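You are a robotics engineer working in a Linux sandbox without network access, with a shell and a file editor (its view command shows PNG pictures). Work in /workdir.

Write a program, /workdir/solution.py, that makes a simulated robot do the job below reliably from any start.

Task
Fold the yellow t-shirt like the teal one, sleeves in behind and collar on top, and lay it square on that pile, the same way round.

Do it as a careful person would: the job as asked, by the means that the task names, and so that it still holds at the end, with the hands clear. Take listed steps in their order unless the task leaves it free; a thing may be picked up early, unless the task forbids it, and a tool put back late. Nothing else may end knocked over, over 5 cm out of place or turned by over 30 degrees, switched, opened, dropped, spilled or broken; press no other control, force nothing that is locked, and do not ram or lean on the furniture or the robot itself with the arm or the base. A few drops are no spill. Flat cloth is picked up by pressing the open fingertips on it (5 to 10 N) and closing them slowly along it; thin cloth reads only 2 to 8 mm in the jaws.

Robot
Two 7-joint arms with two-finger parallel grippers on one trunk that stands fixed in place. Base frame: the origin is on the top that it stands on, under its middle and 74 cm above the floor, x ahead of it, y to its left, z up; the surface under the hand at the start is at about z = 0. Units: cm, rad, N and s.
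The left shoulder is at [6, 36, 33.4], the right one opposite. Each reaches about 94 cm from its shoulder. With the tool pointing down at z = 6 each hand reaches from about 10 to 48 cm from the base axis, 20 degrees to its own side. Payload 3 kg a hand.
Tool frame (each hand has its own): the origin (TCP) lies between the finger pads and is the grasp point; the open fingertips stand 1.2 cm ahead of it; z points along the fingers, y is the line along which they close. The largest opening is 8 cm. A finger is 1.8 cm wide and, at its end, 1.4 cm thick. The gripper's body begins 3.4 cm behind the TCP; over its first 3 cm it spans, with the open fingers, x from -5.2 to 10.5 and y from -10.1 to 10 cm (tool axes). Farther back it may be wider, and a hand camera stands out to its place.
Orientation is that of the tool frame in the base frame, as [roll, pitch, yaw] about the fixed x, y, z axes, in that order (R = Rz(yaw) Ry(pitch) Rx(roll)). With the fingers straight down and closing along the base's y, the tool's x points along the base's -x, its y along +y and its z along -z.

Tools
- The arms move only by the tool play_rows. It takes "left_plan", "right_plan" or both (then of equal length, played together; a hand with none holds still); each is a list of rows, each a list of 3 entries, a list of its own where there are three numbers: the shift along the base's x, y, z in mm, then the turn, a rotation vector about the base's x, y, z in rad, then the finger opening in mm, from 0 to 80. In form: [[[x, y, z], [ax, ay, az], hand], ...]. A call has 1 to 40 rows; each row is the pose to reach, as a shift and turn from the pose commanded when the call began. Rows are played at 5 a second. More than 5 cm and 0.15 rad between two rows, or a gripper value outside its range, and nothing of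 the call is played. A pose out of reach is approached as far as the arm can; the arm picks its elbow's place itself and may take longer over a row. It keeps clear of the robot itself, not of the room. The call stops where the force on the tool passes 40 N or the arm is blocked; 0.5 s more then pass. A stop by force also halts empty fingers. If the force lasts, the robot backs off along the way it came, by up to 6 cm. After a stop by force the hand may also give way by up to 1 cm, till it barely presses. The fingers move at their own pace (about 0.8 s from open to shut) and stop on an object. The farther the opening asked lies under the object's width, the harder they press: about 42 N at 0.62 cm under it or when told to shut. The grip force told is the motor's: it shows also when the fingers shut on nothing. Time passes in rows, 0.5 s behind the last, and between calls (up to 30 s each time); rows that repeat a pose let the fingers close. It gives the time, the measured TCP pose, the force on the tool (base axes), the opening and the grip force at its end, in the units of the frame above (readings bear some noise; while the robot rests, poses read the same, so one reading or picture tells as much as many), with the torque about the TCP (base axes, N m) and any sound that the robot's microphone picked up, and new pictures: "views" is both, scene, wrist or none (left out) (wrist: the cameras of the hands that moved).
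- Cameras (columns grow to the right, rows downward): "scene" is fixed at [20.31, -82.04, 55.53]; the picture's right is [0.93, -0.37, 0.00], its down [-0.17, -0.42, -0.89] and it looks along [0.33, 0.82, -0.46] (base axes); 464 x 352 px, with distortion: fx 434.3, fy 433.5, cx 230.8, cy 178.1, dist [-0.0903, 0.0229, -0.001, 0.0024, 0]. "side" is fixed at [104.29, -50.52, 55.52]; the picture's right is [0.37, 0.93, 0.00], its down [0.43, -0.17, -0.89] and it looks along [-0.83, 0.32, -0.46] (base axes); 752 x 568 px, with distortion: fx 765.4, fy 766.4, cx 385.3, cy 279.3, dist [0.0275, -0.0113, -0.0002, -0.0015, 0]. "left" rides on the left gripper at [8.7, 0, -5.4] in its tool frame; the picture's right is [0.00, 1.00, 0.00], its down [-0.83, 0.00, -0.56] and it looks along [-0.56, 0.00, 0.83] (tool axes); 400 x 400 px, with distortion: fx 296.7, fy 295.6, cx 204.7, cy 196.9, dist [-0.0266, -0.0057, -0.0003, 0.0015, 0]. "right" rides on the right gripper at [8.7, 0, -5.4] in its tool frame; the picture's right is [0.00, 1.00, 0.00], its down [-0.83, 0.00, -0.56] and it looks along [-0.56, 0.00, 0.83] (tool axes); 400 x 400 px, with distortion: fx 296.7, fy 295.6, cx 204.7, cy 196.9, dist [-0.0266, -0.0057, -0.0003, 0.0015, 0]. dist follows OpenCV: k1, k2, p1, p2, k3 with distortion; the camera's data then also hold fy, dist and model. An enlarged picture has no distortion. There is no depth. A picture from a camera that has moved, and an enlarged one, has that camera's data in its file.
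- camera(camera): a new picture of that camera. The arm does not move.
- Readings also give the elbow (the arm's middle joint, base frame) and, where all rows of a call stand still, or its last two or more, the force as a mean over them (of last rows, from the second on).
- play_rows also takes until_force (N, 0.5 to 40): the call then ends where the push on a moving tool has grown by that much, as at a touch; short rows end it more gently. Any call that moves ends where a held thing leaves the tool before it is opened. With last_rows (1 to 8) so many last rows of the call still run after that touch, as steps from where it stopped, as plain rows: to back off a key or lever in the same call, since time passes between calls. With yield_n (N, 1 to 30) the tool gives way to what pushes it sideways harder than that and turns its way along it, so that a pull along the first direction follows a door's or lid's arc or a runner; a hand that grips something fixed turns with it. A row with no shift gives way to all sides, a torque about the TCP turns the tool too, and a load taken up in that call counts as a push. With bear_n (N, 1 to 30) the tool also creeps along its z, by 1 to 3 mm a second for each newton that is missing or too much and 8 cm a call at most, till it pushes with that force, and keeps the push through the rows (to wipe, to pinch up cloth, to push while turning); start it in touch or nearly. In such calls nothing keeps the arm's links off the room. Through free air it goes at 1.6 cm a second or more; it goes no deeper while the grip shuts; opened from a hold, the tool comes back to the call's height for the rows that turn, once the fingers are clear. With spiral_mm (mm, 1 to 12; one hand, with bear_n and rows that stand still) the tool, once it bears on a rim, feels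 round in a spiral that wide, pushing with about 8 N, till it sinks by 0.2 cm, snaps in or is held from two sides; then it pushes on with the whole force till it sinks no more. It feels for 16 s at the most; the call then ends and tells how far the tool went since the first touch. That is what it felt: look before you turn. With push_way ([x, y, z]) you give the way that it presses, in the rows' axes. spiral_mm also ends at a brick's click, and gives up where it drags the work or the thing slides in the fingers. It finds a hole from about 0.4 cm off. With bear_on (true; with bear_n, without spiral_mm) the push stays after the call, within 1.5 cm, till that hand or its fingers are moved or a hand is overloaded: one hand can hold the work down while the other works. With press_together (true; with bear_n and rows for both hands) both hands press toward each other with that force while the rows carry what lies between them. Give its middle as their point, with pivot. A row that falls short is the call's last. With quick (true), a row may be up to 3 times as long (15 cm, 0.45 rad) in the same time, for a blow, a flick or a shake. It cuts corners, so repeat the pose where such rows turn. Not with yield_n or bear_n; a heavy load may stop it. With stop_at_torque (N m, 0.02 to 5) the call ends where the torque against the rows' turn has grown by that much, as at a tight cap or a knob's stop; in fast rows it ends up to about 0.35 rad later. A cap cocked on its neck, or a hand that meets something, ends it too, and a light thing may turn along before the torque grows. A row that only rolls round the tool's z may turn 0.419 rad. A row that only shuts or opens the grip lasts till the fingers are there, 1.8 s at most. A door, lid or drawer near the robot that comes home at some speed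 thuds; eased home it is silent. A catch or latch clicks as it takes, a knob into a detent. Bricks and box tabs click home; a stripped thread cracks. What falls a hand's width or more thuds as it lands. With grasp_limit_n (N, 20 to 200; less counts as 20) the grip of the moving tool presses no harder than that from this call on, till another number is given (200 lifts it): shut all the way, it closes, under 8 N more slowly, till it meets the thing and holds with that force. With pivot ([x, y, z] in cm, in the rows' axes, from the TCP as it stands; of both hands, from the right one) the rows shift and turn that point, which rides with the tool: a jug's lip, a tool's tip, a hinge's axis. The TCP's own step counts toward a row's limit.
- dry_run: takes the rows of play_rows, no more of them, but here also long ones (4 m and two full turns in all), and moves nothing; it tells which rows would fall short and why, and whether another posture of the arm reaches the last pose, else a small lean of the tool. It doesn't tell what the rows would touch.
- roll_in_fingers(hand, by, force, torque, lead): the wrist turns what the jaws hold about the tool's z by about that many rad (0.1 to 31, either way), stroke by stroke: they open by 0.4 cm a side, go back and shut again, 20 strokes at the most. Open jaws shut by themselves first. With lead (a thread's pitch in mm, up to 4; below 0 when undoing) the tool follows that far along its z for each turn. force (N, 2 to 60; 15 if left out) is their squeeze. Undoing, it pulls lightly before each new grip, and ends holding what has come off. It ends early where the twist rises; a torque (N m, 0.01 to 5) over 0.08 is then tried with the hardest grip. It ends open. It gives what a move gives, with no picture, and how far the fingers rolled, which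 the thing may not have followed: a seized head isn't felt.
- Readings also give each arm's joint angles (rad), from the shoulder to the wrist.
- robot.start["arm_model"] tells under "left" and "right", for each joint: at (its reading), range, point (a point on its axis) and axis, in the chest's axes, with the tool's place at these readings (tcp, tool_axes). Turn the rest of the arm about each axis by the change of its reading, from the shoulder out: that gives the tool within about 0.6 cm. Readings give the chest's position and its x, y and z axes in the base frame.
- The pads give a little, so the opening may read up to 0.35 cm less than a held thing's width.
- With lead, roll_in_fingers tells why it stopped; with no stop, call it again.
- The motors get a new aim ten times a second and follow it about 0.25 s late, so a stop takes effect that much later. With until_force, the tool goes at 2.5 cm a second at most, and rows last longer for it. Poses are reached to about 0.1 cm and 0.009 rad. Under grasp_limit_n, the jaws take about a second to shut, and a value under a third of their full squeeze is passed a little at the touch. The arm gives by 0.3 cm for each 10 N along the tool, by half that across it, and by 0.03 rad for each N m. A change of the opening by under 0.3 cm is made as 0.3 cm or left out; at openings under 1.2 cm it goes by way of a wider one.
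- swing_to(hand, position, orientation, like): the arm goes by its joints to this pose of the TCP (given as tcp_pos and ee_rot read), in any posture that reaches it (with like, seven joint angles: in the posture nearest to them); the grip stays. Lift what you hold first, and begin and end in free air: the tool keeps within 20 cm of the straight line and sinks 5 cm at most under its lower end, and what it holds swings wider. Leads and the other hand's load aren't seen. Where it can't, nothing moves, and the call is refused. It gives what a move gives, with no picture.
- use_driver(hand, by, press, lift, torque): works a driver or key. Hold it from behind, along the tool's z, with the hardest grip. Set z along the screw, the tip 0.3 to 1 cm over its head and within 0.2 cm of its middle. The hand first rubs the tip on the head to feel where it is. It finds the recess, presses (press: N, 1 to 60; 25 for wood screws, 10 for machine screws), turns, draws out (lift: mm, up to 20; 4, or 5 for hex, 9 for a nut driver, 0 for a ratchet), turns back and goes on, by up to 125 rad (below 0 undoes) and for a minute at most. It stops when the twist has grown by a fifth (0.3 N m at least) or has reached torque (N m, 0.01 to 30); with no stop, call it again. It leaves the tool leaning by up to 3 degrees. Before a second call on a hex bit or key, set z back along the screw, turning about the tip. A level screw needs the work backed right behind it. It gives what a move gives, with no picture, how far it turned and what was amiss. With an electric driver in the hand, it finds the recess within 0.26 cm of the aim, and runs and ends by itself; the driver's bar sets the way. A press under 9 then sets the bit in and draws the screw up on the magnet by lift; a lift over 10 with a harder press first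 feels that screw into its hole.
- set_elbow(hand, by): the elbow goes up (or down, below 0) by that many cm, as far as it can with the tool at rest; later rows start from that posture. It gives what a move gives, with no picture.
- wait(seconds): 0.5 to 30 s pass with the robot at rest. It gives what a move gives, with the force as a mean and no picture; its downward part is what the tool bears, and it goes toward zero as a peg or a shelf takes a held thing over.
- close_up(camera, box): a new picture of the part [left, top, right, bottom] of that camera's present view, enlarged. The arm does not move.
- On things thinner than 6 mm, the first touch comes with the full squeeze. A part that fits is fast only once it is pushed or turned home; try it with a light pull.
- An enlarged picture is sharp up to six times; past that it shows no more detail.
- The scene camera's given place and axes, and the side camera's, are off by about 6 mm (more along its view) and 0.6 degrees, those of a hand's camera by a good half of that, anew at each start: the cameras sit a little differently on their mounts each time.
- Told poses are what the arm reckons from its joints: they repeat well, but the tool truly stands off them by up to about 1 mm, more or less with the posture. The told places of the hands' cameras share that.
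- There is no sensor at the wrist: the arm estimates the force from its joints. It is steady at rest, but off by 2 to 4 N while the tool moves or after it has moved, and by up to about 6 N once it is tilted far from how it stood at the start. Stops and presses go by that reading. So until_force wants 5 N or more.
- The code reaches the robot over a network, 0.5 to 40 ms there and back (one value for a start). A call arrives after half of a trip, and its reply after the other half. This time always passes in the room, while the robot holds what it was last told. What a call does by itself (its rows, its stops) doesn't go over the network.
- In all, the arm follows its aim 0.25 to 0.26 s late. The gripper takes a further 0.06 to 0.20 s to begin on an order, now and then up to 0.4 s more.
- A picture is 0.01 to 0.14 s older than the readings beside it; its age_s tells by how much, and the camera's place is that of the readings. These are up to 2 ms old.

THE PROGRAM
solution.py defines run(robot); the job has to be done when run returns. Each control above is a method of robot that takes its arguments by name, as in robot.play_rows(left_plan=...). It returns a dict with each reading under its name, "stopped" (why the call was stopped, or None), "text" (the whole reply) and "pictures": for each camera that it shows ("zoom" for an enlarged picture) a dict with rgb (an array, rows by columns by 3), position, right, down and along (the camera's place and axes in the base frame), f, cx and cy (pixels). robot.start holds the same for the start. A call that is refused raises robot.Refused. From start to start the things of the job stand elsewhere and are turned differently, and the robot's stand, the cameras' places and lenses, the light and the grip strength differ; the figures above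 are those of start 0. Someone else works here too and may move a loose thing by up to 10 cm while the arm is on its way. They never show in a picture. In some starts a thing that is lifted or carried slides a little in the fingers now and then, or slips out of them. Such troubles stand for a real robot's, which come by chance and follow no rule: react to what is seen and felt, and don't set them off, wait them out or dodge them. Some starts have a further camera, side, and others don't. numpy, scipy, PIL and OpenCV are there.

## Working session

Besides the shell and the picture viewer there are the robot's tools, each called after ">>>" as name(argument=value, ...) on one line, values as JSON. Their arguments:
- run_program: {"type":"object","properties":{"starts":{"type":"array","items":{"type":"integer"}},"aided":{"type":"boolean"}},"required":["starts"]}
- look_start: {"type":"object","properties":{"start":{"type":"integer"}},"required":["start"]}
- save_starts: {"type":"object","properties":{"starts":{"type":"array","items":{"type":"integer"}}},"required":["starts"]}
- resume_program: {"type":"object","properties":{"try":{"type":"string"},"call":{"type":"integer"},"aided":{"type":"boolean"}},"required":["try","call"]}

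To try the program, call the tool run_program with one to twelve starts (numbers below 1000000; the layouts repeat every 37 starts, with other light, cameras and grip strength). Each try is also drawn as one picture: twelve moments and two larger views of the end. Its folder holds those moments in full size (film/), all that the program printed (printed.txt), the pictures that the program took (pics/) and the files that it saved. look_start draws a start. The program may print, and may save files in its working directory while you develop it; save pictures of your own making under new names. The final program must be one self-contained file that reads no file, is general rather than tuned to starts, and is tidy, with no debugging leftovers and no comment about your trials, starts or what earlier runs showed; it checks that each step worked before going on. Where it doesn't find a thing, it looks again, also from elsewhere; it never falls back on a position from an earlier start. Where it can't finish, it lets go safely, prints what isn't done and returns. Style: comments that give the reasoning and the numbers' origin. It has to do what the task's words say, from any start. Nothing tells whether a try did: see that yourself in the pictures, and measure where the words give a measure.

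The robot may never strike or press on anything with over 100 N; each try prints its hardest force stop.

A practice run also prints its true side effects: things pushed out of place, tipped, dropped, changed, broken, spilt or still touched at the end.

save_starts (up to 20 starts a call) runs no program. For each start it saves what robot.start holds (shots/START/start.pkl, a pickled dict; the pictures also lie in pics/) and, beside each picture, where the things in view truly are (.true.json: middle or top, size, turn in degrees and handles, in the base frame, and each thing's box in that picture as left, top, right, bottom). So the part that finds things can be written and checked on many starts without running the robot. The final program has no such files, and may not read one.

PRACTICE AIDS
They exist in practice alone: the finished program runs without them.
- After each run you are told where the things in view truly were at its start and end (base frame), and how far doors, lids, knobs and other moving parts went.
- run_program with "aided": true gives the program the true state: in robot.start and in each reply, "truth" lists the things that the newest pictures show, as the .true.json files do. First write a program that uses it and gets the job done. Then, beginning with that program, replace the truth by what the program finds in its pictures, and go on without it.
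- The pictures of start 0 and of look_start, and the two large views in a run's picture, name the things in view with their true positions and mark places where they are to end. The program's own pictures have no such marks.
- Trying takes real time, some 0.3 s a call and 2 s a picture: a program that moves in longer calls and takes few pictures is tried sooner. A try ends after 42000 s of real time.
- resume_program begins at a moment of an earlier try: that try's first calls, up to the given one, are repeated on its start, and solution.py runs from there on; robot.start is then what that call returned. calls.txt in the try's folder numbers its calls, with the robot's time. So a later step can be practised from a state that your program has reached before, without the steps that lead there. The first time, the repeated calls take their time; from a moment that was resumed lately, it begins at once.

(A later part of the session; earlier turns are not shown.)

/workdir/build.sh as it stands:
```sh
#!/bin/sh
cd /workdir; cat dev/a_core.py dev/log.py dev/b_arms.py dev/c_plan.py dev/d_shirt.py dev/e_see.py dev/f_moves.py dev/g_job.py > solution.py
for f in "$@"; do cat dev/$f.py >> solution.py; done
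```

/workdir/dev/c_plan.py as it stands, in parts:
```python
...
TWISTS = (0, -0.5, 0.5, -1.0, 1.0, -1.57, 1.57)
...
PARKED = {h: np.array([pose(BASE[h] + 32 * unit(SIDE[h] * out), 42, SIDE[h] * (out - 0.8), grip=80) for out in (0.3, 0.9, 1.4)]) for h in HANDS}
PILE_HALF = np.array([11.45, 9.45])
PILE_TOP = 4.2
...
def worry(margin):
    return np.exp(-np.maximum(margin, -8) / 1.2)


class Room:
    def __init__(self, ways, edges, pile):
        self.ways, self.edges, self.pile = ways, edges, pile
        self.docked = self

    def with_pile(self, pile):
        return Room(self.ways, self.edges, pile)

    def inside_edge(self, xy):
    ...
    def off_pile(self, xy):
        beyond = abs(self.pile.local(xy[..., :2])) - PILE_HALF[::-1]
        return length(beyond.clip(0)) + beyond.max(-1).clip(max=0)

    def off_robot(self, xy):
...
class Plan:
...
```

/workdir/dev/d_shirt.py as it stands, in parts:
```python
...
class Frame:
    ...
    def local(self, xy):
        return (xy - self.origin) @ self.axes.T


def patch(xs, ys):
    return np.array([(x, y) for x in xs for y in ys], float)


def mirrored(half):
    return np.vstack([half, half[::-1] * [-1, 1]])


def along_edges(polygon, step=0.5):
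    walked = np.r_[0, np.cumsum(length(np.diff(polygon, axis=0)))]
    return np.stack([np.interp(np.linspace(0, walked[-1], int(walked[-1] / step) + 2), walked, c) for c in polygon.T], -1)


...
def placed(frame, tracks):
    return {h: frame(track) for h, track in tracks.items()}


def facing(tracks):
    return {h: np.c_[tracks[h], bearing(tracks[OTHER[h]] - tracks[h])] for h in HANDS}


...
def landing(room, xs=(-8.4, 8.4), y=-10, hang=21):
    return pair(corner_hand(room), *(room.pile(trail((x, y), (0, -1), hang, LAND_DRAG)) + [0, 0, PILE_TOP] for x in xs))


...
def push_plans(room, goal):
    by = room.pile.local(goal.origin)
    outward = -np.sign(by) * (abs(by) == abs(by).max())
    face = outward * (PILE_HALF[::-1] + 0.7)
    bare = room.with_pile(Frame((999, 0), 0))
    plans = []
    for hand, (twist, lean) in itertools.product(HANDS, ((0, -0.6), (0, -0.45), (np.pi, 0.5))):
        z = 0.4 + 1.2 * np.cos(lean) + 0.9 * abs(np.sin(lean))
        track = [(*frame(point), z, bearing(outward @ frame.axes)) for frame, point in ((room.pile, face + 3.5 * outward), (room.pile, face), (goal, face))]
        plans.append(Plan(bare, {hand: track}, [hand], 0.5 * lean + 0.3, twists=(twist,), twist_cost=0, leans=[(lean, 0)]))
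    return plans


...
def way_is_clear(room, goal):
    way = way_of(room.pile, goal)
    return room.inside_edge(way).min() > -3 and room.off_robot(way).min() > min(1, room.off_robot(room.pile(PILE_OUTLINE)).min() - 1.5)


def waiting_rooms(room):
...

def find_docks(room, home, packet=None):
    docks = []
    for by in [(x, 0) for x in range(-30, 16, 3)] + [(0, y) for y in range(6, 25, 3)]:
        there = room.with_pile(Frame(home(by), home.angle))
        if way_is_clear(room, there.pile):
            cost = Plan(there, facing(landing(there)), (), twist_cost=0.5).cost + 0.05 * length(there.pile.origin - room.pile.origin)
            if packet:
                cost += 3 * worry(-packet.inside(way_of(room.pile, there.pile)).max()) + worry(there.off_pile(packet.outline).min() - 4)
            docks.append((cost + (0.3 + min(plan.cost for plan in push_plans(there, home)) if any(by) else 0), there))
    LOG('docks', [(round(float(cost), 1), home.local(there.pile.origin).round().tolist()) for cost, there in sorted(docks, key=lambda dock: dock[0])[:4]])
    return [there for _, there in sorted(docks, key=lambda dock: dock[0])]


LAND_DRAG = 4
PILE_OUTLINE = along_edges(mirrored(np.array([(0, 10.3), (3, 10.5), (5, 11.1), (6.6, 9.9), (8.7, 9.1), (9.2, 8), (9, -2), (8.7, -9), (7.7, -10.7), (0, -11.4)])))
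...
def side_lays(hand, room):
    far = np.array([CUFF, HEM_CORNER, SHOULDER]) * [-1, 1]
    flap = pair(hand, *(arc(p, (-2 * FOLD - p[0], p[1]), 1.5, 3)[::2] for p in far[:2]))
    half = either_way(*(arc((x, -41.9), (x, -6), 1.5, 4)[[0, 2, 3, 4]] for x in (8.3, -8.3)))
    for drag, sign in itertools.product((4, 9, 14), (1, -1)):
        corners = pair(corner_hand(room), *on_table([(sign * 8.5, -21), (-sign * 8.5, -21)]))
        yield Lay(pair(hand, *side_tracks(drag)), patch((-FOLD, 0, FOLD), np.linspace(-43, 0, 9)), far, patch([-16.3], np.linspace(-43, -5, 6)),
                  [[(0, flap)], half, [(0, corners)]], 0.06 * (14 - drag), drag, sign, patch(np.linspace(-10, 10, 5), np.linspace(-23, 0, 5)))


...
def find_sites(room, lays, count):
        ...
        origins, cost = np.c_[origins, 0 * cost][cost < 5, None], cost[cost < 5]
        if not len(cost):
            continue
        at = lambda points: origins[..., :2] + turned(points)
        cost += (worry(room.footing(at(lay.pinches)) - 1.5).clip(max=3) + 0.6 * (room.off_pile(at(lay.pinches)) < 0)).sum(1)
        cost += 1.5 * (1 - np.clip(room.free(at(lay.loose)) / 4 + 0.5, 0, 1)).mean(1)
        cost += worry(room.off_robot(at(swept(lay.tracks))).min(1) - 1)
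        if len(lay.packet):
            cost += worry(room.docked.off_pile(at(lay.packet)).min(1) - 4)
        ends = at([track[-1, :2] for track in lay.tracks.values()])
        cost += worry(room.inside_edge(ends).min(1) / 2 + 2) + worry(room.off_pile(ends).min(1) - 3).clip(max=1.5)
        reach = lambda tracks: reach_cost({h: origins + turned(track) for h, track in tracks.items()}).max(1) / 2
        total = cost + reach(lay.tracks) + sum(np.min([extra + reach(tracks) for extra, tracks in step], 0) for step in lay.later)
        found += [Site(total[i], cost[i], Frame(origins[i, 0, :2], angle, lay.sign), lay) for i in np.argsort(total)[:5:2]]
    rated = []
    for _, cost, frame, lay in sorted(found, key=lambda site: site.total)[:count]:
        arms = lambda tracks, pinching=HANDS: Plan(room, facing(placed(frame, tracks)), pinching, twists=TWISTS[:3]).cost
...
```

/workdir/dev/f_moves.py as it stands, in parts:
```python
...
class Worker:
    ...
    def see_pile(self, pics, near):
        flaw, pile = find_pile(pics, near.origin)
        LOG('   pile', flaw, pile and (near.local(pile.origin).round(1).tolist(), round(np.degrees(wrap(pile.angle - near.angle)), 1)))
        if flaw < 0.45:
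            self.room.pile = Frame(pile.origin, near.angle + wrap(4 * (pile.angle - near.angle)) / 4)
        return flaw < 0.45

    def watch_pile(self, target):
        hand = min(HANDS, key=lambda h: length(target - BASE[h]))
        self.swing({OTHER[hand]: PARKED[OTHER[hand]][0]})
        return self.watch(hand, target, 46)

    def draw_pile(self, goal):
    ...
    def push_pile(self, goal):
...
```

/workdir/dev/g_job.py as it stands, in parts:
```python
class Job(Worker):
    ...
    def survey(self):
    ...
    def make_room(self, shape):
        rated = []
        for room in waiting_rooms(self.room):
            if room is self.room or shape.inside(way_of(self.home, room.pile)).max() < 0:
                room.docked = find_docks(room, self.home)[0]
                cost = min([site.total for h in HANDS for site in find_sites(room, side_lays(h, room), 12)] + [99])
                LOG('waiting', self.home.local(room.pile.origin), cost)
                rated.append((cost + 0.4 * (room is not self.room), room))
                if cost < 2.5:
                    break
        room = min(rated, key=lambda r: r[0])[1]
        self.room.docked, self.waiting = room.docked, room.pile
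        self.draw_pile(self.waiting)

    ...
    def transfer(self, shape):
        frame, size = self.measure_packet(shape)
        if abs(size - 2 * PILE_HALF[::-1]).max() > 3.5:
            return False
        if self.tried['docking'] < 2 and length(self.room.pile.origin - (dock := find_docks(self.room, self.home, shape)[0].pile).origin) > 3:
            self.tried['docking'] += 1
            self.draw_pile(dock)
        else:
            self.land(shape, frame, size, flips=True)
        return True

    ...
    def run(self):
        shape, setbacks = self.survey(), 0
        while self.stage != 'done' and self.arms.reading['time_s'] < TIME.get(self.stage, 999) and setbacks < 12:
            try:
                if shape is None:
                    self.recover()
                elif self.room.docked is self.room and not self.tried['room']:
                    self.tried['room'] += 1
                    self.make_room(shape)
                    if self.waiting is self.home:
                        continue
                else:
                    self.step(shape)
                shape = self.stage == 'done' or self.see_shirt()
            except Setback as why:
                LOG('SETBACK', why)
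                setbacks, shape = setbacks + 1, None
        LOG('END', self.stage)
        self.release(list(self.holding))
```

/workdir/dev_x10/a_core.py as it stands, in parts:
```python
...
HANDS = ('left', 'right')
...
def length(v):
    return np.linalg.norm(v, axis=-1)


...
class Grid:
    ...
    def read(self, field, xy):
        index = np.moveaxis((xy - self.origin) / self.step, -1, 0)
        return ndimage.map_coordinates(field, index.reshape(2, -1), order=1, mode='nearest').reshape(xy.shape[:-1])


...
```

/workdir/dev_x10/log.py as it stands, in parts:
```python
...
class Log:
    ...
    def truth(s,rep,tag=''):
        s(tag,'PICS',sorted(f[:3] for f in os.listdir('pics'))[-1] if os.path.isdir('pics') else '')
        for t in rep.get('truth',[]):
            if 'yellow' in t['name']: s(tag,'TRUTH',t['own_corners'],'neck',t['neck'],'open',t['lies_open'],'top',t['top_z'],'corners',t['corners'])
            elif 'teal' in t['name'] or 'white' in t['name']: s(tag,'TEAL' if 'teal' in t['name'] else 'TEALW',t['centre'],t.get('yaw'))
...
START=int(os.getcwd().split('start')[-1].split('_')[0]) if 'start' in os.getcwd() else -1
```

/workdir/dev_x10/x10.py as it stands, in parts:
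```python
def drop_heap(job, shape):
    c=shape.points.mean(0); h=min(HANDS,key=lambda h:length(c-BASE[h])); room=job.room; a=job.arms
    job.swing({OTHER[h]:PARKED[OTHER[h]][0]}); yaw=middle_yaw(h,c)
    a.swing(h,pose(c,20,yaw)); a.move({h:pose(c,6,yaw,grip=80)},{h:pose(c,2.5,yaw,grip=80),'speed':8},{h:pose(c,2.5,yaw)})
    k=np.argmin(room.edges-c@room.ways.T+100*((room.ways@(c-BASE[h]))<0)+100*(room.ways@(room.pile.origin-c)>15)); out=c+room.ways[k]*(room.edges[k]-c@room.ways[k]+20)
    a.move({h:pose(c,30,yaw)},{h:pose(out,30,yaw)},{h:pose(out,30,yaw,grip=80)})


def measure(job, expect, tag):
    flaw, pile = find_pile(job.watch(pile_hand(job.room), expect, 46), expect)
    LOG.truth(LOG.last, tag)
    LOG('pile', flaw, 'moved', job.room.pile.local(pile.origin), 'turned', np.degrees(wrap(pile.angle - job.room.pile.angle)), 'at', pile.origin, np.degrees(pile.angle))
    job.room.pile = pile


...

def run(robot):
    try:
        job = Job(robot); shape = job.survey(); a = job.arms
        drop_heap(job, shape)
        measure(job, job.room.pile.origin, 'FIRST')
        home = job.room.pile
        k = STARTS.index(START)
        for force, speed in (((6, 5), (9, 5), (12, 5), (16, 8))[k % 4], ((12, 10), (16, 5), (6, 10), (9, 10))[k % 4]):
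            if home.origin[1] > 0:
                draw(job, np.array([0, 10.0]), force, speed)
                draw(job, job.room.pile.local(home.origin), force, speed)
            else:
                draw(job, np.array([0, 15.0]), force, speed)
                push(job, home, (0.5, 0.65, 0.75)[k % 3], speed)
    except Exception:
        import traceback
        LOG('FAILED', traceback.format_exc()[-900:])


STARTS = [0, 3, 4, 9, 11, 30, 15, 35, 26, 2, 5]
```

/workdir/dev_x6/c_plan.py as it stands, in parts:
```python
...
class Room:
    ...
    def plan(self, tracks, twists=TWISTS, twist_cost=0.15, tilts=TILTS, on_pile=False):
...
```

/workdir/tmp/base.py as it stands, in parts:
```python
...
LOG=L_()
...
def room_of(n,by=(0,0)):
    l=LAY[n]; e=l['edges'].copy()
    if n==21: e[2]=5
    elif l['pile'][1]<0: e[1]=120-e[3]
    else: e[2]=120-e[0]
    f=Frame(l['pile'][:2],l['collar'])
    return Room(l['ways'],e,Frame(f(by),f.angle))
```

```bash
cd /workdir && python - <<'EOF'
p='dev/d_shirt.py'; s=open(p).read()
a=s.index("def find_docks"); b=s.index("LAND_DRAG = 4")
s=s[:a]+'''def find_docks(room, home):
    docks = []
    for by in [(x, 0) for x in range(-30, 16, 3)] + [(0, y) for y in range(6, 25, 3)]:
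        there = room.with_pile(Frame(home(by), home.angle))
        if way_is_clear(room, there.pile):
            cost = Plan(there, facing(landing(there)), (), twist_cost=0.5).cost + 0.01 * length(there.pile.origin - room.pile.origin)
            docks.append((cost + (0.3 + 0.02 * length(np.array(by)) + min(plan.cost for plan in push_plans(there, home)) if any(by) else 0), there.pile))
    least = min(cost for cost, _ in docks)
    LOG('docks', [(round(float(cost), 1), home.local(there.origin).round().tolist()) for cost, there in sorted(docks, key=lambda dock: dock[0])[:4]])
    return [(cost - least, dock) for cost, dock in docks if cost < least + 2.5]


def docking_costs(room, packet):
    costs = []
    for cost, dock in room.docks:
        middle, half = Frame((room.pile.origin + dock.origin) / 2, dock.angle), abs(dock.local(room.pile.origin)) / 2
        costs.append(cost + worry(off_box(middle, PILE_HALF + half, packet).min(-1) - 1.5) + worry(off_box(dock, PILE_HALF, packet).min(-1) - 3.5))
    return np.array(costs)


'''+s[b:]
s=s.replace("cost += worry(room.docked.off_pile(at(lay.packet)).min(1) - 4)","cost += docking_costs(room, at(lay.packet)).min(0)")
s=s.replace("PILE_HALF[::-1]","PILE_HALF")
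s=s.replace("patch(np.linspace(-10, 10, 5), np.linspace(-23, 0, 5)))","along_edges(mirrored(np.array([(0, 0), (9.5, 0), (9.5, -22.5), (0, -22.5)])), 7))")
open(p,'w').write(s)
p='dev/c_plan.py'; s=open(p).read()
s=s.replace("PILE_HALF = np.array([11.45, 9.45])","PILE_HALF = np.array([9.45, 11.45])")
s=s.replace("        self.docked = self\n","        self.docks = []\n")
s=s.replace("""        beyond = abs(self.pile.local(xy[..., :2])) - PILE_HALF[::-1]
        return length(beyond.clip(0)) + beyond.max(-1).clip(max=0)
""","""        return off_box(self.pile, PILE_HALF, xy)
""")
s=s.replace("class Room:","""def off_box(frame, half, xy):
    beyond = abs(frame.local(xy[..., :2])) - half
    return length(beyond.clip(0)) + beyond.max(-1).clip(max=0)


class Room:""")
open(p,'w').write(s)
p='dev/g_job.py'; s=open(p).read()
s=s.replace("PILE_HALF[::-1]","PILE_HALF")
s=s.replace("room.docked = find_docks(room, self.home)[0]","room.docks = find_docks(room, self.home)").replace("self.room.docked, self.waiting = room.docked, room.pile","self.room.docks, self.waiting = room.docks, room.pile")
s=s.replace("""        if self.tried['docking'] < 2 and length(self.room.pile.origin - (dock := find_docks(self.room, self.home, shape)[0].pile).origin) > 3:
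""","""        dock = self.room.docks[docking_costs(self.room, shape.outline).argmin()][1]
        if not self.tried['docking'] and length(self.room.pile.origin - dock.origin) > 3:
""")
s=s.replace("elif self.room.docked is self.room and not self.tried['room']:\n                    self.tried['room'] += 1\n","elif not self.room.docks:\n")
open(p,'w').write(s)
EOF
grep -n "PILE_HALF" dev/[a-g]_*.py | cut -c1-150
cat > tmp/t70.py <<'EOF'
exec(open('/workdir/tmp/base.py').read())
import time
def show(room,s,home):
    parts=[round(min(e+Plan(room,facing(placed(s.frame,t)),twists=TWISTS[:3]).cost for e,t in st),1) for st in s.lay.later]
    dc=docking_costs(room,s.frame(s.lay.packet))
    return f"{s.total:.1f} @{s.frame([0,-21.5]).round().tolist()} {np.degrees(s.frame.angle):.0f} s{s.frame.sign} d{s.lay.drag} own{s.total-s.cost:.1f} {[float(p) for p in parts]} dock{home.local(room.docks[dc.argmin()][1].origin).round().tolist()} {dc.min():.1f}"
for n in map(int,sys.argv[1:]):
    r0=room_of(n); home=r0.pile
    t=time.time()
    for room in waiting_rooms(r0):
        room.docks=find_docks(room,home)
        best=sorted([s for h in HANDS for s in find_sites(room,side_lays(h,room),12)[:2]],key=lambda s:s.total)
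        print(n,home.local(room.pile.origin).round().tolist(),*[show(room,s,home) for s in best[:1]],sep=' | ',flush=True)
        if best[0].total<1.5: break
    print('   cpu',round(time.time()-t,1))
EOF
(OMP_NUM_THREADS=1 python tmp/t70.py 1 2 5 6 8 0 > tmp/o1.txt & OMP_NUM_THREADS=1 python tmp/t70.py 10 13 16 23 34 35 >tmp/o2.txt; wait); cat tmp/o1.txt tmp/o2.txt
```

```text
dev/c_plan.py:10:PILE_HALF = np.array([9.45, 11.45])
dev/c_plan.py:68:        return off_box(self.pile, PILE_HALF, xy)
dev/d_shirt.py:113:    face = outward * (PILE_HALF + 0.7)
dev/d_shirt.py:158:        costs.append(cost + worry(off_box(middle, PILE_HALF + half, packet).min(-1) - 1.5) + worry(off_box(dock, PILE_HALF, packet)
dev/g_job.py:278:        if abs(size - 2 * PILE_HALF).max() > 3.5:
dev/g_job.py:294:        off = abs(np.percentile(pile.local(shape.outline), (1, 99), axis=0) - [-PILE_HALF, PILE_HALF]).max()
dev/g_job.py:300:        return frame, size, max(off / 2.5, jut / 1.5, abs(size - 2 * PILE_HALF).max() / 2.5)
1 | [0.0, 0.0] | 3.5 @[24.0, 6.0] 130 s-1 d14 own0.7 [0.3, 0.9, 1.2] dock[0.0, 0.0] 0.1
1 | [-48.0, -0.0] | 1.9 @[36.0, 20.0] 60 s-1 d14 own0.0 [0.0, 0.2, 0.6] dock[-24.0, -0.0] 1.0
1 | [12.0, 0.0] | 5.9 @[26.0, 2.0] 70 s-1 d14 own0.5 [0.2, 0.7, 0.1] dock[12.0, 0.0] 0.9
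   cpu 17.2
2 | [0.0, 0.0] | 6.8 @[22.0, 0.0] 280 s1 d14 own0.5 [0.8, 2.2, 0.3] dock[0.0, 0.0] 0.0
2 | [-39.0, -0.0] | 4.3 @[44.0, 20.0] 320 s-1 d4 own0.1 [0.4, 0.4, 0.1] dock[-18.0, -0.0] 1.5
2 | [12.0, -0.0] | 3.4 @[26.0, 6.0] 130 s-1 d9 own0.4 [0.2, 0.5, 0.8] dock[12.0, -0.0] 0.8
   cpu 12.9
5 | [0.0, 0.0] | 4.7 @[28.0, 14.0] 210 s1 d14 own0.4 [0.0, 0.6, 2.6] dock[0.0, 0.0] 0.0
5 | [-48.0, -0.0] | 4.6 @[40.0, 26.0] 50 s-1 d14 own0.1 [0.1, 1.6, 0.4] dock[-30.0, 0.0] 1.3
5 | [12.0, -0.0] | 3.2 @[40.0, 8.0] 40 s1 d4 own0.2 [0.3, 0.0, 0.0] dock[9.0, -0.0] 1.4
   cpu 17.5
6 | [0.0, 0.0] | 3.7 @[28.0, 16.0] 220 s1 d14 own0.2 [0.1, 0.9, 1.2] dock[0.0, 0.0] 0.0
6 | [-48.0, -0.0] | 7.7 @[46.0, 34.0] 0 s-1 d14 own0.4 [0.2, 4.6, 0.0] dock[-30.0, -0.0] 1.0
6 | [12.0, 0.0] | 3.3 @[38.0, 8.0] 40 s1 d4 own0.5 [0.5, 0.1, 0.0] dock[6.0, 0.0] 1.2
   cpu 16.2
8 | [0.0, 0.0] | 7.6 @[22.0, 4.0] 120 s-1 d14 own1.2 [0.3, 0.8, 2.1] dock[0.0, 0.0] 0.7
8 | [-45.0, 0.0] | 1.9 @[36.0, 20.0] 60 s-1 d14 own0.0 [0.0, 0.2, 0.6] dock[-21.0, 0.0] 0.9
8 | [15.0, 0.0] | 6.3 @[26.0, 2.0] 70 s-1 d14 own0.5 [0.2, 0.7, 0.1] dock[15.0, 0.0] 1.1
   cpu 16.4
0 | [0.0, 0.0] | 1.1 @[32.0, -14.0] 140 s-1 d14 own0.1 [0.0, 0.2, 0.6] dock[0.0, 15.0] 0.0
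   cpu 5.2
10 | [0.0, 0.0] | 9.2 @[24.0, -2.0] 240 s1 d14 own0.6 [0.1, 0.7, 0.5] dock[0.0, 0.0] 0.0
10 | [-39.0, 0.0] | 4.1 @[34.0, 28.0] 80 s-1 d14 own0.3 [0.2, 0.5, 1.1] dock[-27.0, -0.0] 1.0
10 | [18.0, -0.0] | 3.7 @[40.0, 8.0] 40 s1 d4 own0.2 [0.3, 0.0, 0.0] dock[15.0, -0.0] 1.2
   cpu 17.1
13 | [0.0, 0.0] | 5.5 @[22.0, 0.0] 280 s1 d14 own0.5 [0.7, 2.2, 0.3] dock[0.0, 0.0] 0.0
13 | [-42.0, -0.0] | 2.3 @[34.0, 16.0] 60 s-1 d14 own0.1 [0.0, 0.3, 0.6] dock[-21.0, -0.0] 1.2
13 | [15.0, -0.0] | 5.5 @[24.0, 2.0] 290 s1 d14 own0.6 [0.4, 3.1, 0.1] dock[0.0, 0.0] 0.4
   cpu 15.1
16 | [0.0, 0.0] | 4.5 @[22.0, 0.0] 280 s1 d14 own0.5 [0.7, 1.4, 0.2] dock[0.0, 0.0] 0.0
16 | [-48.0, -0.0] | 2.1 @[36.0, 20.0] 60 s-1 d14 own0.1 [0.0, 0.2, 0.6] dock[-24.0, -0.0] 1.1
16 | [15.0, -0.0] | 4.5 @[36.0, 14.0] 120 s1 d4 own0.2 [0.3, 0.2, 1.4] dock[15.0, -0.0] 1.2
   cpu 16.8
23 | [0.0, 0.0] | 3.7 @[24.0, 6.0] 130 s-1 d14 own0.7 [0.3, 0.9, 1.2] dock[0.0, 0.0] 0.2
23 | [-48.0, -0.0] | 1.9 @[36.0, 20.0] 60 s-1 d14 own0.0 [0.0, 0.2, 0.6] dock[-24.0, 0.0] 1.0
23 | [12.0, -0.0] | 4.7 @[24.0, 2.0] 70 s-1 d14 own0.8 [0.2, 1.3, 0.2] dock[12.0, -0.0] 0.9
   cpu 16.9
34 | [0.0, 0.0] | 11.5 @[22.0, 6.0] 130 s-1 d14 own1.3 [0.7, 1.5, 2.6] dock[0.0, 0.0] 0.6
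34 | [-45.0, -0.0] | 2.7 @[36.0, 22.0] 60 s-1 d14 own0.1 [0.0, 0.3, 0.6] dock[-21.0, -0.0] 1.1
34 | [15.0, -0.0] | 7.2 @[26.0, 14.0] 210 s1 d14 own0.6 [0.1, 1.2, 2.6] dock[0.0, 0.0] 0.5
   cpu 13.6
35 | [0.0, 0.0] | 2.1 @[30.0, -16.0] 150 s-1 d14 own0.4 [0.0, 0.4, 0.8] dock[-0.0, 24.0] 0.1
35 | [15.0, 0.0] | 2.1 @[30.0, -16.0] 150 s-1 d14 own0.4 [0.0, 0.4, 0.8] dock[-0.0, 24.0] 0.1
   cpu 8.9
```

```bash
cd /workdir && python - <<'EOF'
s=open('dev/x10.py').read()
head=s[:s.index('def measure')]
open('dev/x12.py','w').write(head+'''def run(robot):
    global PRESS, DRAW_SPEED
    k = STARTS.index(START)
    PRESS = (0.3, 0.55, 0.8)[k % 3]; DRAW_SPEED = (7, 12)[k // 3 % 2]
    try:
        job = Job(robot); shape = job.survey(); a = job.arms
        drop_heap(job, shape)
        job.make_room(shape)
        site = min((s for h in HANDS for s in find_sites(job.room, side_lays(h, job.room), 12)), key=lambda s: s.total)
        dock = job.room.docks[docking_costs(job.room, site.frame(site.lay.packet)).argmin()][1]
        job.draw_pile(dock)
        for _ in range(2):
            if length(job.room.pile.origin - job.home.origin) > 2.5:
                job.push_pile(job.home)
                job.see_pile(job.watch_pile(job.room.pile.origin), job.room.pile); LOG.truth(LOG.last, 'PUSHED')
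        LOG('END', job.home.local(job.room.pile.origin))
    except Exception:
        import traceback
        LOG('FAILED', traceback.format_exc()[-900:])


STARTS = [1, 2, 5, 8, 10, 13, 34, 0, 11, 35, 3, 18]
''')
EOF
./build.sh x12
```

```text
(no output)
```

>>> run_program(starts=[1,2,5,8,10,13,34,0,11,35,3,18], aided=true)

```text
start 1: the program ran to its end; ended at 124 s after 58 calls; force stops 1, the hardest at 40 N; side effects: none; picture: runs/021_start1/film.png
truly, at the start (base frame, cm): yellow t-shirt middle [27.6, 32.4, 2.8], its own corners (two of the hem, then the upper outer ends) [[31.4, 27.1, 0.2], [34.7, 35.6, 0.2], [34.1, 39.6, 0.1], [25.8, 23.3, 0.1]], the middle of its top edge [21.2, 40.4, 0.2], 21% lying open; folded teal t-shirt middle [50.1, 17.4, 3.1], turned 53.0 degrees; folded white t-shirt middle [49.6, 16.8, 1.0], turned 50.0 degrees
truly, at the end (base frame, cm): yellow t-shirt middle [27.6, 32.4, 2.8], its own corners (two of the hem, then the upper outer ends) [[31.4, 27.1, 0.2], [34.7, 35.6, 0.2], [34.1, 39.6, 0.1], [25.8, 23.3, 0.1]], the middle of its top edge [21.2, 40.4, 0.2], 21% lying open; folded teal t-shirt middle [50.8, 17.6, 3.1], turned 49.0 degrees; folded white t-shirt middle [50.2, 17.1, 1.0], turned 51.0 degrees

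start 2: the program ran to its end; ended at 58 s after 24 calls; force stops 0; side effects: none; picture: runs/021_start2/film.png
truly, at the start (base frame, cm): yellow t-shirt middle [25.2, 30.7, 2.8], its own corners (two of the hem, then the upper outer ends) [[27.8, 24.7, 0.2], [32.8, 32.3, 0.2], [33.0, 36.4, 0.1], [21.6, 22.2, 0.1]], the middle of its top edge [20.6, 39.8, 0.2], 21% lying open; folded teal t-shirt middle [43.6, 10.8, 3.1], turned 43.0 degrees; folded white t-shirt middle [43.6, 10.7, 1.0], turned 40.0 degrees
truly, at the end (base frame, cm): yellow t-shirt middle [25.2, 30.7, 2.8], its own corners (two of the hem, then the upper outer ends) [[27.8, 24.7, 0.2], [32.8, 32.3, 0.2], [33.0, 36.4, 0.1], [21.6, 22.2, 0.1]], the middle of its top edge [20.6, 39.8, 0.2], 21% lying open; folded teal t-shirt middle [44.9, 11.1, 3.1], turned 47.0 degrees; folded white t-shirt middle [44.5, 10.7, 1.0], turned 45.0 degrees

start 5: the program ran to its end; ended at 82 s after 31 calls; force stops 1, the hardest at 40 N; side effects: child tee on the floor; picture: runs/021_start5/film.png
truly, at the start (base frame, cm): yellow t-shirt middle [32.6, 47.5, 2.8], its own corners (two of the hem, then the upper outer ends) [[35.8, 41.8, 0.2], [39.9, 50.0, 0.2], [39.6, 54.1, 0.1], [30.0, 38.5, 0.1]], the middle of its top edge [26.9, 55.9, 0.2], 20% lying open; folded teal t-shirt middle [57.5, 30.2, 3.1], turned 50.0 degrees; folded white t-shirt middle [57.1, 29.8, 1.0], turned 47.0 degrees
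truly, at the end (base frame, cm): yellow t-shirt middle [71.3, 82.4, -71.8], its own corners (two of the hem, then the upper outer ends) [[80.7, 78.6, -73.8], [80.5, 83.7, -69.7], [75.6, 78.9, -73.9], [71.4, 70.1, -73.9]], the middle of its top edge [66.3, 92.0, -73.8], 20% lying open; folded teal t-shirt middle [58.2, 30.4, 3.1], turned 53.0 degrees; folded white t-shirt middle [57.5, 29.7, 1.0], turned 52.0 degrees

start 8: the program ran to its end; ended at 118 s after 58 calls; force stops 1, the hardest at 40 N; side effects: child pile was pushed out of place; child pile was pushed out of place; picture: runs/021_start8/film.png
truly, at the start (base frame, cm): yellow t-shirt middle [28.3, 37.1, 2.8], its own corners (two of the hem, then the upper outer ends) [[33.0, 32.5, 0.2], [34.7, 41.6, 0.2], [33.3, 45.4, 0.1], [28.2, 27.8, 0.1]], the middle of its top edge [20.5, 43.8, 0.2], 20% lying open; folded teal t-shirt middle [46.7, 14.3, 3.1], turned 51.0 degrees; folded white t-shirt middle [46.2, 13.8, 1.0], turned 48.0 degrees
truly, at the end (base frame, cm): yellow t-shirt middle [28.3, 37.1, 2.8], its own corners (two of the hem, then the upper outer ends) [[33.0, 32.5, 0.2], [34.7, 41.6, 0.2], [33.3, 45.4, 0.1], [28.2, 27.8, 0.1]], the middle of its top edge [20.5, 43.8, 0.2], 20% lying open; folded teal t-shirt middle [35.9, -1.1, 3.0], turned 37.0 degrees; folded white t-shirt middle [43.0, 5.8, 1.0], turned 39.0 degrees

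start 10: the program ran to its end; ended at 106 s after 50 calls; force stops 2, the hardest at 40 N; side effects: child tee on the floor; picture: runs/021_start10/film.png
truly, at the start (base frame, cm): yellow t-shirt middle [36.5, 50.5, 2.8], its own corners (two of the hem, then the upper outer ends) [[37.0, 43.9, 0.2], [44.2, 49.7, 0.2], [45.7, 53.4, 0.1], [30.3, 43.5, 0.1]], the middle of its top edge [35.0, 60.5, 0.2], 20% lying open; folded teal t-shirt middle [52.2, 26.6, 3.1], turned 55.0 degrees; folded white t-shirt middle [51.6, 25.9, 1.0], turned 53.0 degrees
truly, at the end (base frame, cm): yellow t-shirt middle [65.1, 84.6, -72.2], its own corners (two of the hem, then the upper outer ends) [[81.6, 84.7, -73.8], [68.4, 86.4, -73.9], [52.0, 93.0, -71.6], [67.8, 76.4, -73.9]], the middle of its top edge [68.7, 93.9, -73.8], 30% lying open; folded teal t-shirt middle [52.4, 25.2, 3.1], turned 54.0 degrees; folded white t-shirt middle [52.7, 25.3, 1.0], turned 54.0 degrees

start 13: the program ran to its end; ended at 134 s after 89 calls; force stops 3, the hardest at 40 N; side effects: child pile was pushed out of place; picture: runs/021_start13/film.png
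truly, at the start (base frame, cm): yellow t-shirt middle [30.2, 34.6, 2.8], its own corners (two of the hem, then the upper outer ends) [[33.5, 29.0, 0.2], [37.5, 37.3, 0.2], [37.1, 41.3, 0.1], [27.7, 25.6, 0.1]], the middle of its top edge [24.4, 42.9, 0.2], 21% lying open; folded teal t-shirt middle [45.7, 11.0, 3.1], turned 49.0 degrees; folded white t-shirt middle [45.3, 10.6, 1.0], turned 47.0 degrees
truly, at the end (base frame, cm): yellow t-shirt middle [30.2, 34.6, 2.8], its own corners (two of the hem, then the upper outer ends) [[33.5, 29.0, 0.2], [37.5, 37.3, 0.2], [37.1, 41.3, 0.1], [27.7, 25.6, 0.1]], the middle of its top edge [24.4, 42.9, 0.2], 21% lying open

start 34: the program ran to its end; ended at 98 s after 78 calls; force stops 1, the hardest at 40 N; side effects: child pile was pushed out of place; picture: runs/021_start34/film.png
truly, at the start (base frame, cm): yellow t-shirt middle [26.8, 39.0, 2.8], its own corners (two of the hem, then the upper outer ends) [[27.7, 32.5, 0.2], [34.5, 38.7, 0.2], [35.8, 42.6, 0.1], [21.0, 31.7, 0.1]], the middle of its top edge [24.7, 49.0, 0.2], 20% lying open; folded teal t-shirt middle [44.2, 18.1, 3.1], turned 49.0 degrees; folded white t-shirt middle [43.7, 17.8, 1.0], turned 46.0 degrees
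truly, at the end (base frame, cm): yellow t-shirt middle [26.8, 39.0, 2.8], its own corners (two of the hem, then the upper outer ends) [[27.7, 32.5, 0.2], [34.5, 38.7, 0.2], [35.8, 42.6, 0.1], [21.0, 31.7, 0.1]], the middle of its top edge [24.7, 49.0, 0.2], 20% lying open; folded teal t-shirt middle [31.2, 2.7, 3.1], turned 47.0 degrees; folded white t-shirt middle [33.6, 1.4, 1.0], turned 33.0 degrees

start 0: the program ran to its end; ended at 57 s after 26 calls; force stops 0; side effects: none; picture: runs/021_start0/film.png
truly, at the start (base frame, cm): yellow t-shirt middle [46.7, -24.5, 2.8], its own corners (two of the hem, then the upper outer ends) [[40.4, -26.3, 0.2], [47.5, -32.2, 0.2], [51.5, -32.9, 0.1], [38.7, -19.8, 0.1]], the middle of its top edge [56.3, -21.0, 0.2], 21% lying open; folded teal t-shirt middle [27.4, -47.6, 3.1], turned -47.0 degrees; folded white t-shirt middle [27.2, -47.6, 1.0], turned -50.0 degrees
truly, at the end (base frame, cm): yellow t-shirt middle [36.6, -42.2, 3.2], its own corners (two of the hem, then the upper outer ends) [[28.1, -40.1, 4.3], [34.9, -31.3, 1.1], [29.9, -46.4, 4.3], [33.8, -43.1, 1.7]], the middle of its top edge [35.8, -49.3, 4.3], 21% lying open; folded teal t-shirt middle [23.7, -50.2, 3.1], turned -51.0 degrees; folded white t-shirt middle [24.7, -49.7, 1.0], turned -52.0 degrees

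start 11: the program ran to its end; ended at 60 s after 25 calls; force stops 0; side effects: child tee on the floor; picture: runs/021_start11/film.png
truly, at the start (base frame, cm): yellow t-shirt middle [43.7, -23.0, 2.8], its own corners (two of the hem, then the upper outer ends) [[37.8, -25.9, 0.2], [45.8, -30.4, 0.2], [49.9, -30.4, 0.1], [34.9, -19.8, 0.1]], the middle of its top edge [52.4, -17.8, 0.2], 21% lying open; folded teal t-shirt middle [25.7, -44.3, 3.1], turned -46.0 degrees; folded white t-shirt middle [25.4, -44.3, 1.0], turned -48.0 degrees
truly, at the end (base frame, cm): yellow t-shirt middle [72.4, -56.2, -71.7], its own corners (two of the hem, then the upper outer ends) [[69.1, -67.1, -73.8], [72.1, -61.3, -71.4], [69.5, -63.1, -73.9], [59.8, -54.8, -72.9]], the middle of its top edge [81.3, -52.2, -73.8], 20% lying open; folded teal t-shirt middle [26.0, -44.2, 3.1], turned -43.0 degrees; folded white t-shirt middle [25.5, -43.7, 1.0], turned -45.0 degrees

start 35: the program ran to its end; ended at 75 s after 39 calls; force stops 2, the hardest at 40 N; side effects: child tee on the floor; picture: runs/021_start35/film.png
truly, at the start (base frame, cm): yellow t-shirt middle [38.8, -27.5, 2.8], its own corners (two of the hem, then the upper outer ends) [[32.6, -29.7, 0.2], [40.0, -35.1, 0.2], [44.1, -35.5, 0.1], [30.4, -23.4, 0.1]], the middle of its top edge [48.1, -23.3, 0.2], 20% lying open; folded teal t-shirt middle [22.8, -51.0, 3.1], turned -43.0 degrees; folded white t-shirt middle [22.4, -50.8, 1.0], turned -45.0 degrees
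truly, at the end (base frame, cm): yellow t-shirt middle [69.3, -60.1, -72.2], its own corners (two of the hem, then the upper outer ends) [[68.2, -74.6, -73.8], [70.7, -70.1, -73.6], [66.6, -64.5, -73.9], [55.0, -57.2, -73.4]], the middle of its top edge [77.9, -54.2, -73.8], 28% lying open; folded teal t-shirt middle [24.5, -51.3, 3.1], turned -40.0 degrees; folded white t-shirt middle [23.5, -50.3, 1.0], turned -42.0 degrees

start 3: the program ran to its end; ended at 64 s after 31 calls; force stops 2, the hardest at 40 N; side effects: child tee on the floor; picture: runs/021_start3/film.png
truly, at the start (base frame, cm): yellow t-shirt middle [49.6, -27.9, 2.8], its own corners (two of the hem, then the upper outer ends) [[44.3, -31.7, 0.2], [52.9, -34.9, 0.2], [57.0, -34.2, 0.1], [40.4, -26.2, 0.1]], the middle of its top edge [57.4, -21.3, 0.2], 21% lying open; folded teal t-shirt middle [33.9, -52.0, 3.1], turned -48.0 degrees; folded white t-shirt middle [33.8, -52.1, 1.0], turned -51.0 degrees
truly, at the end (base frame, cm): yellow t-shirt middle [82.9, -61.8, -72.2], its own corners (two of the hem, then the upper outer ends) [[79.4, -72.7, -73.7], [88.5, -70.9, -71.2], [86.8, -65.5, -73.9], [66.6, -60.0, -73.9]], the middle of its top edge [90.0, -56.0, -73.9], 29% lying open; folded teal t-shirt middle [35.1, -51.7, 3.1], turned -47.0 degrees; folded white t-shirt middle [34.9, -51.7, 1.0], turned -48.0 degrees

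start 18: the program ran to its end; ended at 61 s after 32 calls; force stops 0; side effects: child tee on the floor; picture: runs/021_start18/film.png
truly, at the start (base frame, cm): yellow t-shirt middle [39.7, -16.6, 2.8], its own corners (two of the hem, then the upper outer ends) [[33.2, -17.7, 0.2], [39.5, -24.3, 0.2], [43.4, -25.5, 0.1], [32.2, -11.0, 0.1]], the middle of its top edge [49.6, -14.2, 0.2], 20% lying open; folded teal t-shirt middle [25.7, -44.0, 3.1], turned -43.0 degrees; folded white t-shirt middle [25.3, -43.8, 1.0], turned -45.0 degrees
truly, at the end (base frame, cm): yellow t-shirt middle [70.6, 12.9, -72.0], its own corners (two of the hem, then the upper outer ends) [[59.1, 21.7, -73.0], [82.5, 11.3, -73.5], [69.8, 0.0, -73.6], [54.5, 7.8, -73.9]], the middle of its top edge [75.5, 15.1, -73.8], 31% lying open; folded teal t-shirt middle [26.1, -44.3, 3.1], turned -40.0 degrees; folded white t-shirt middle [25.7, -43.8, 1.0], turned -42.0 degrees
```

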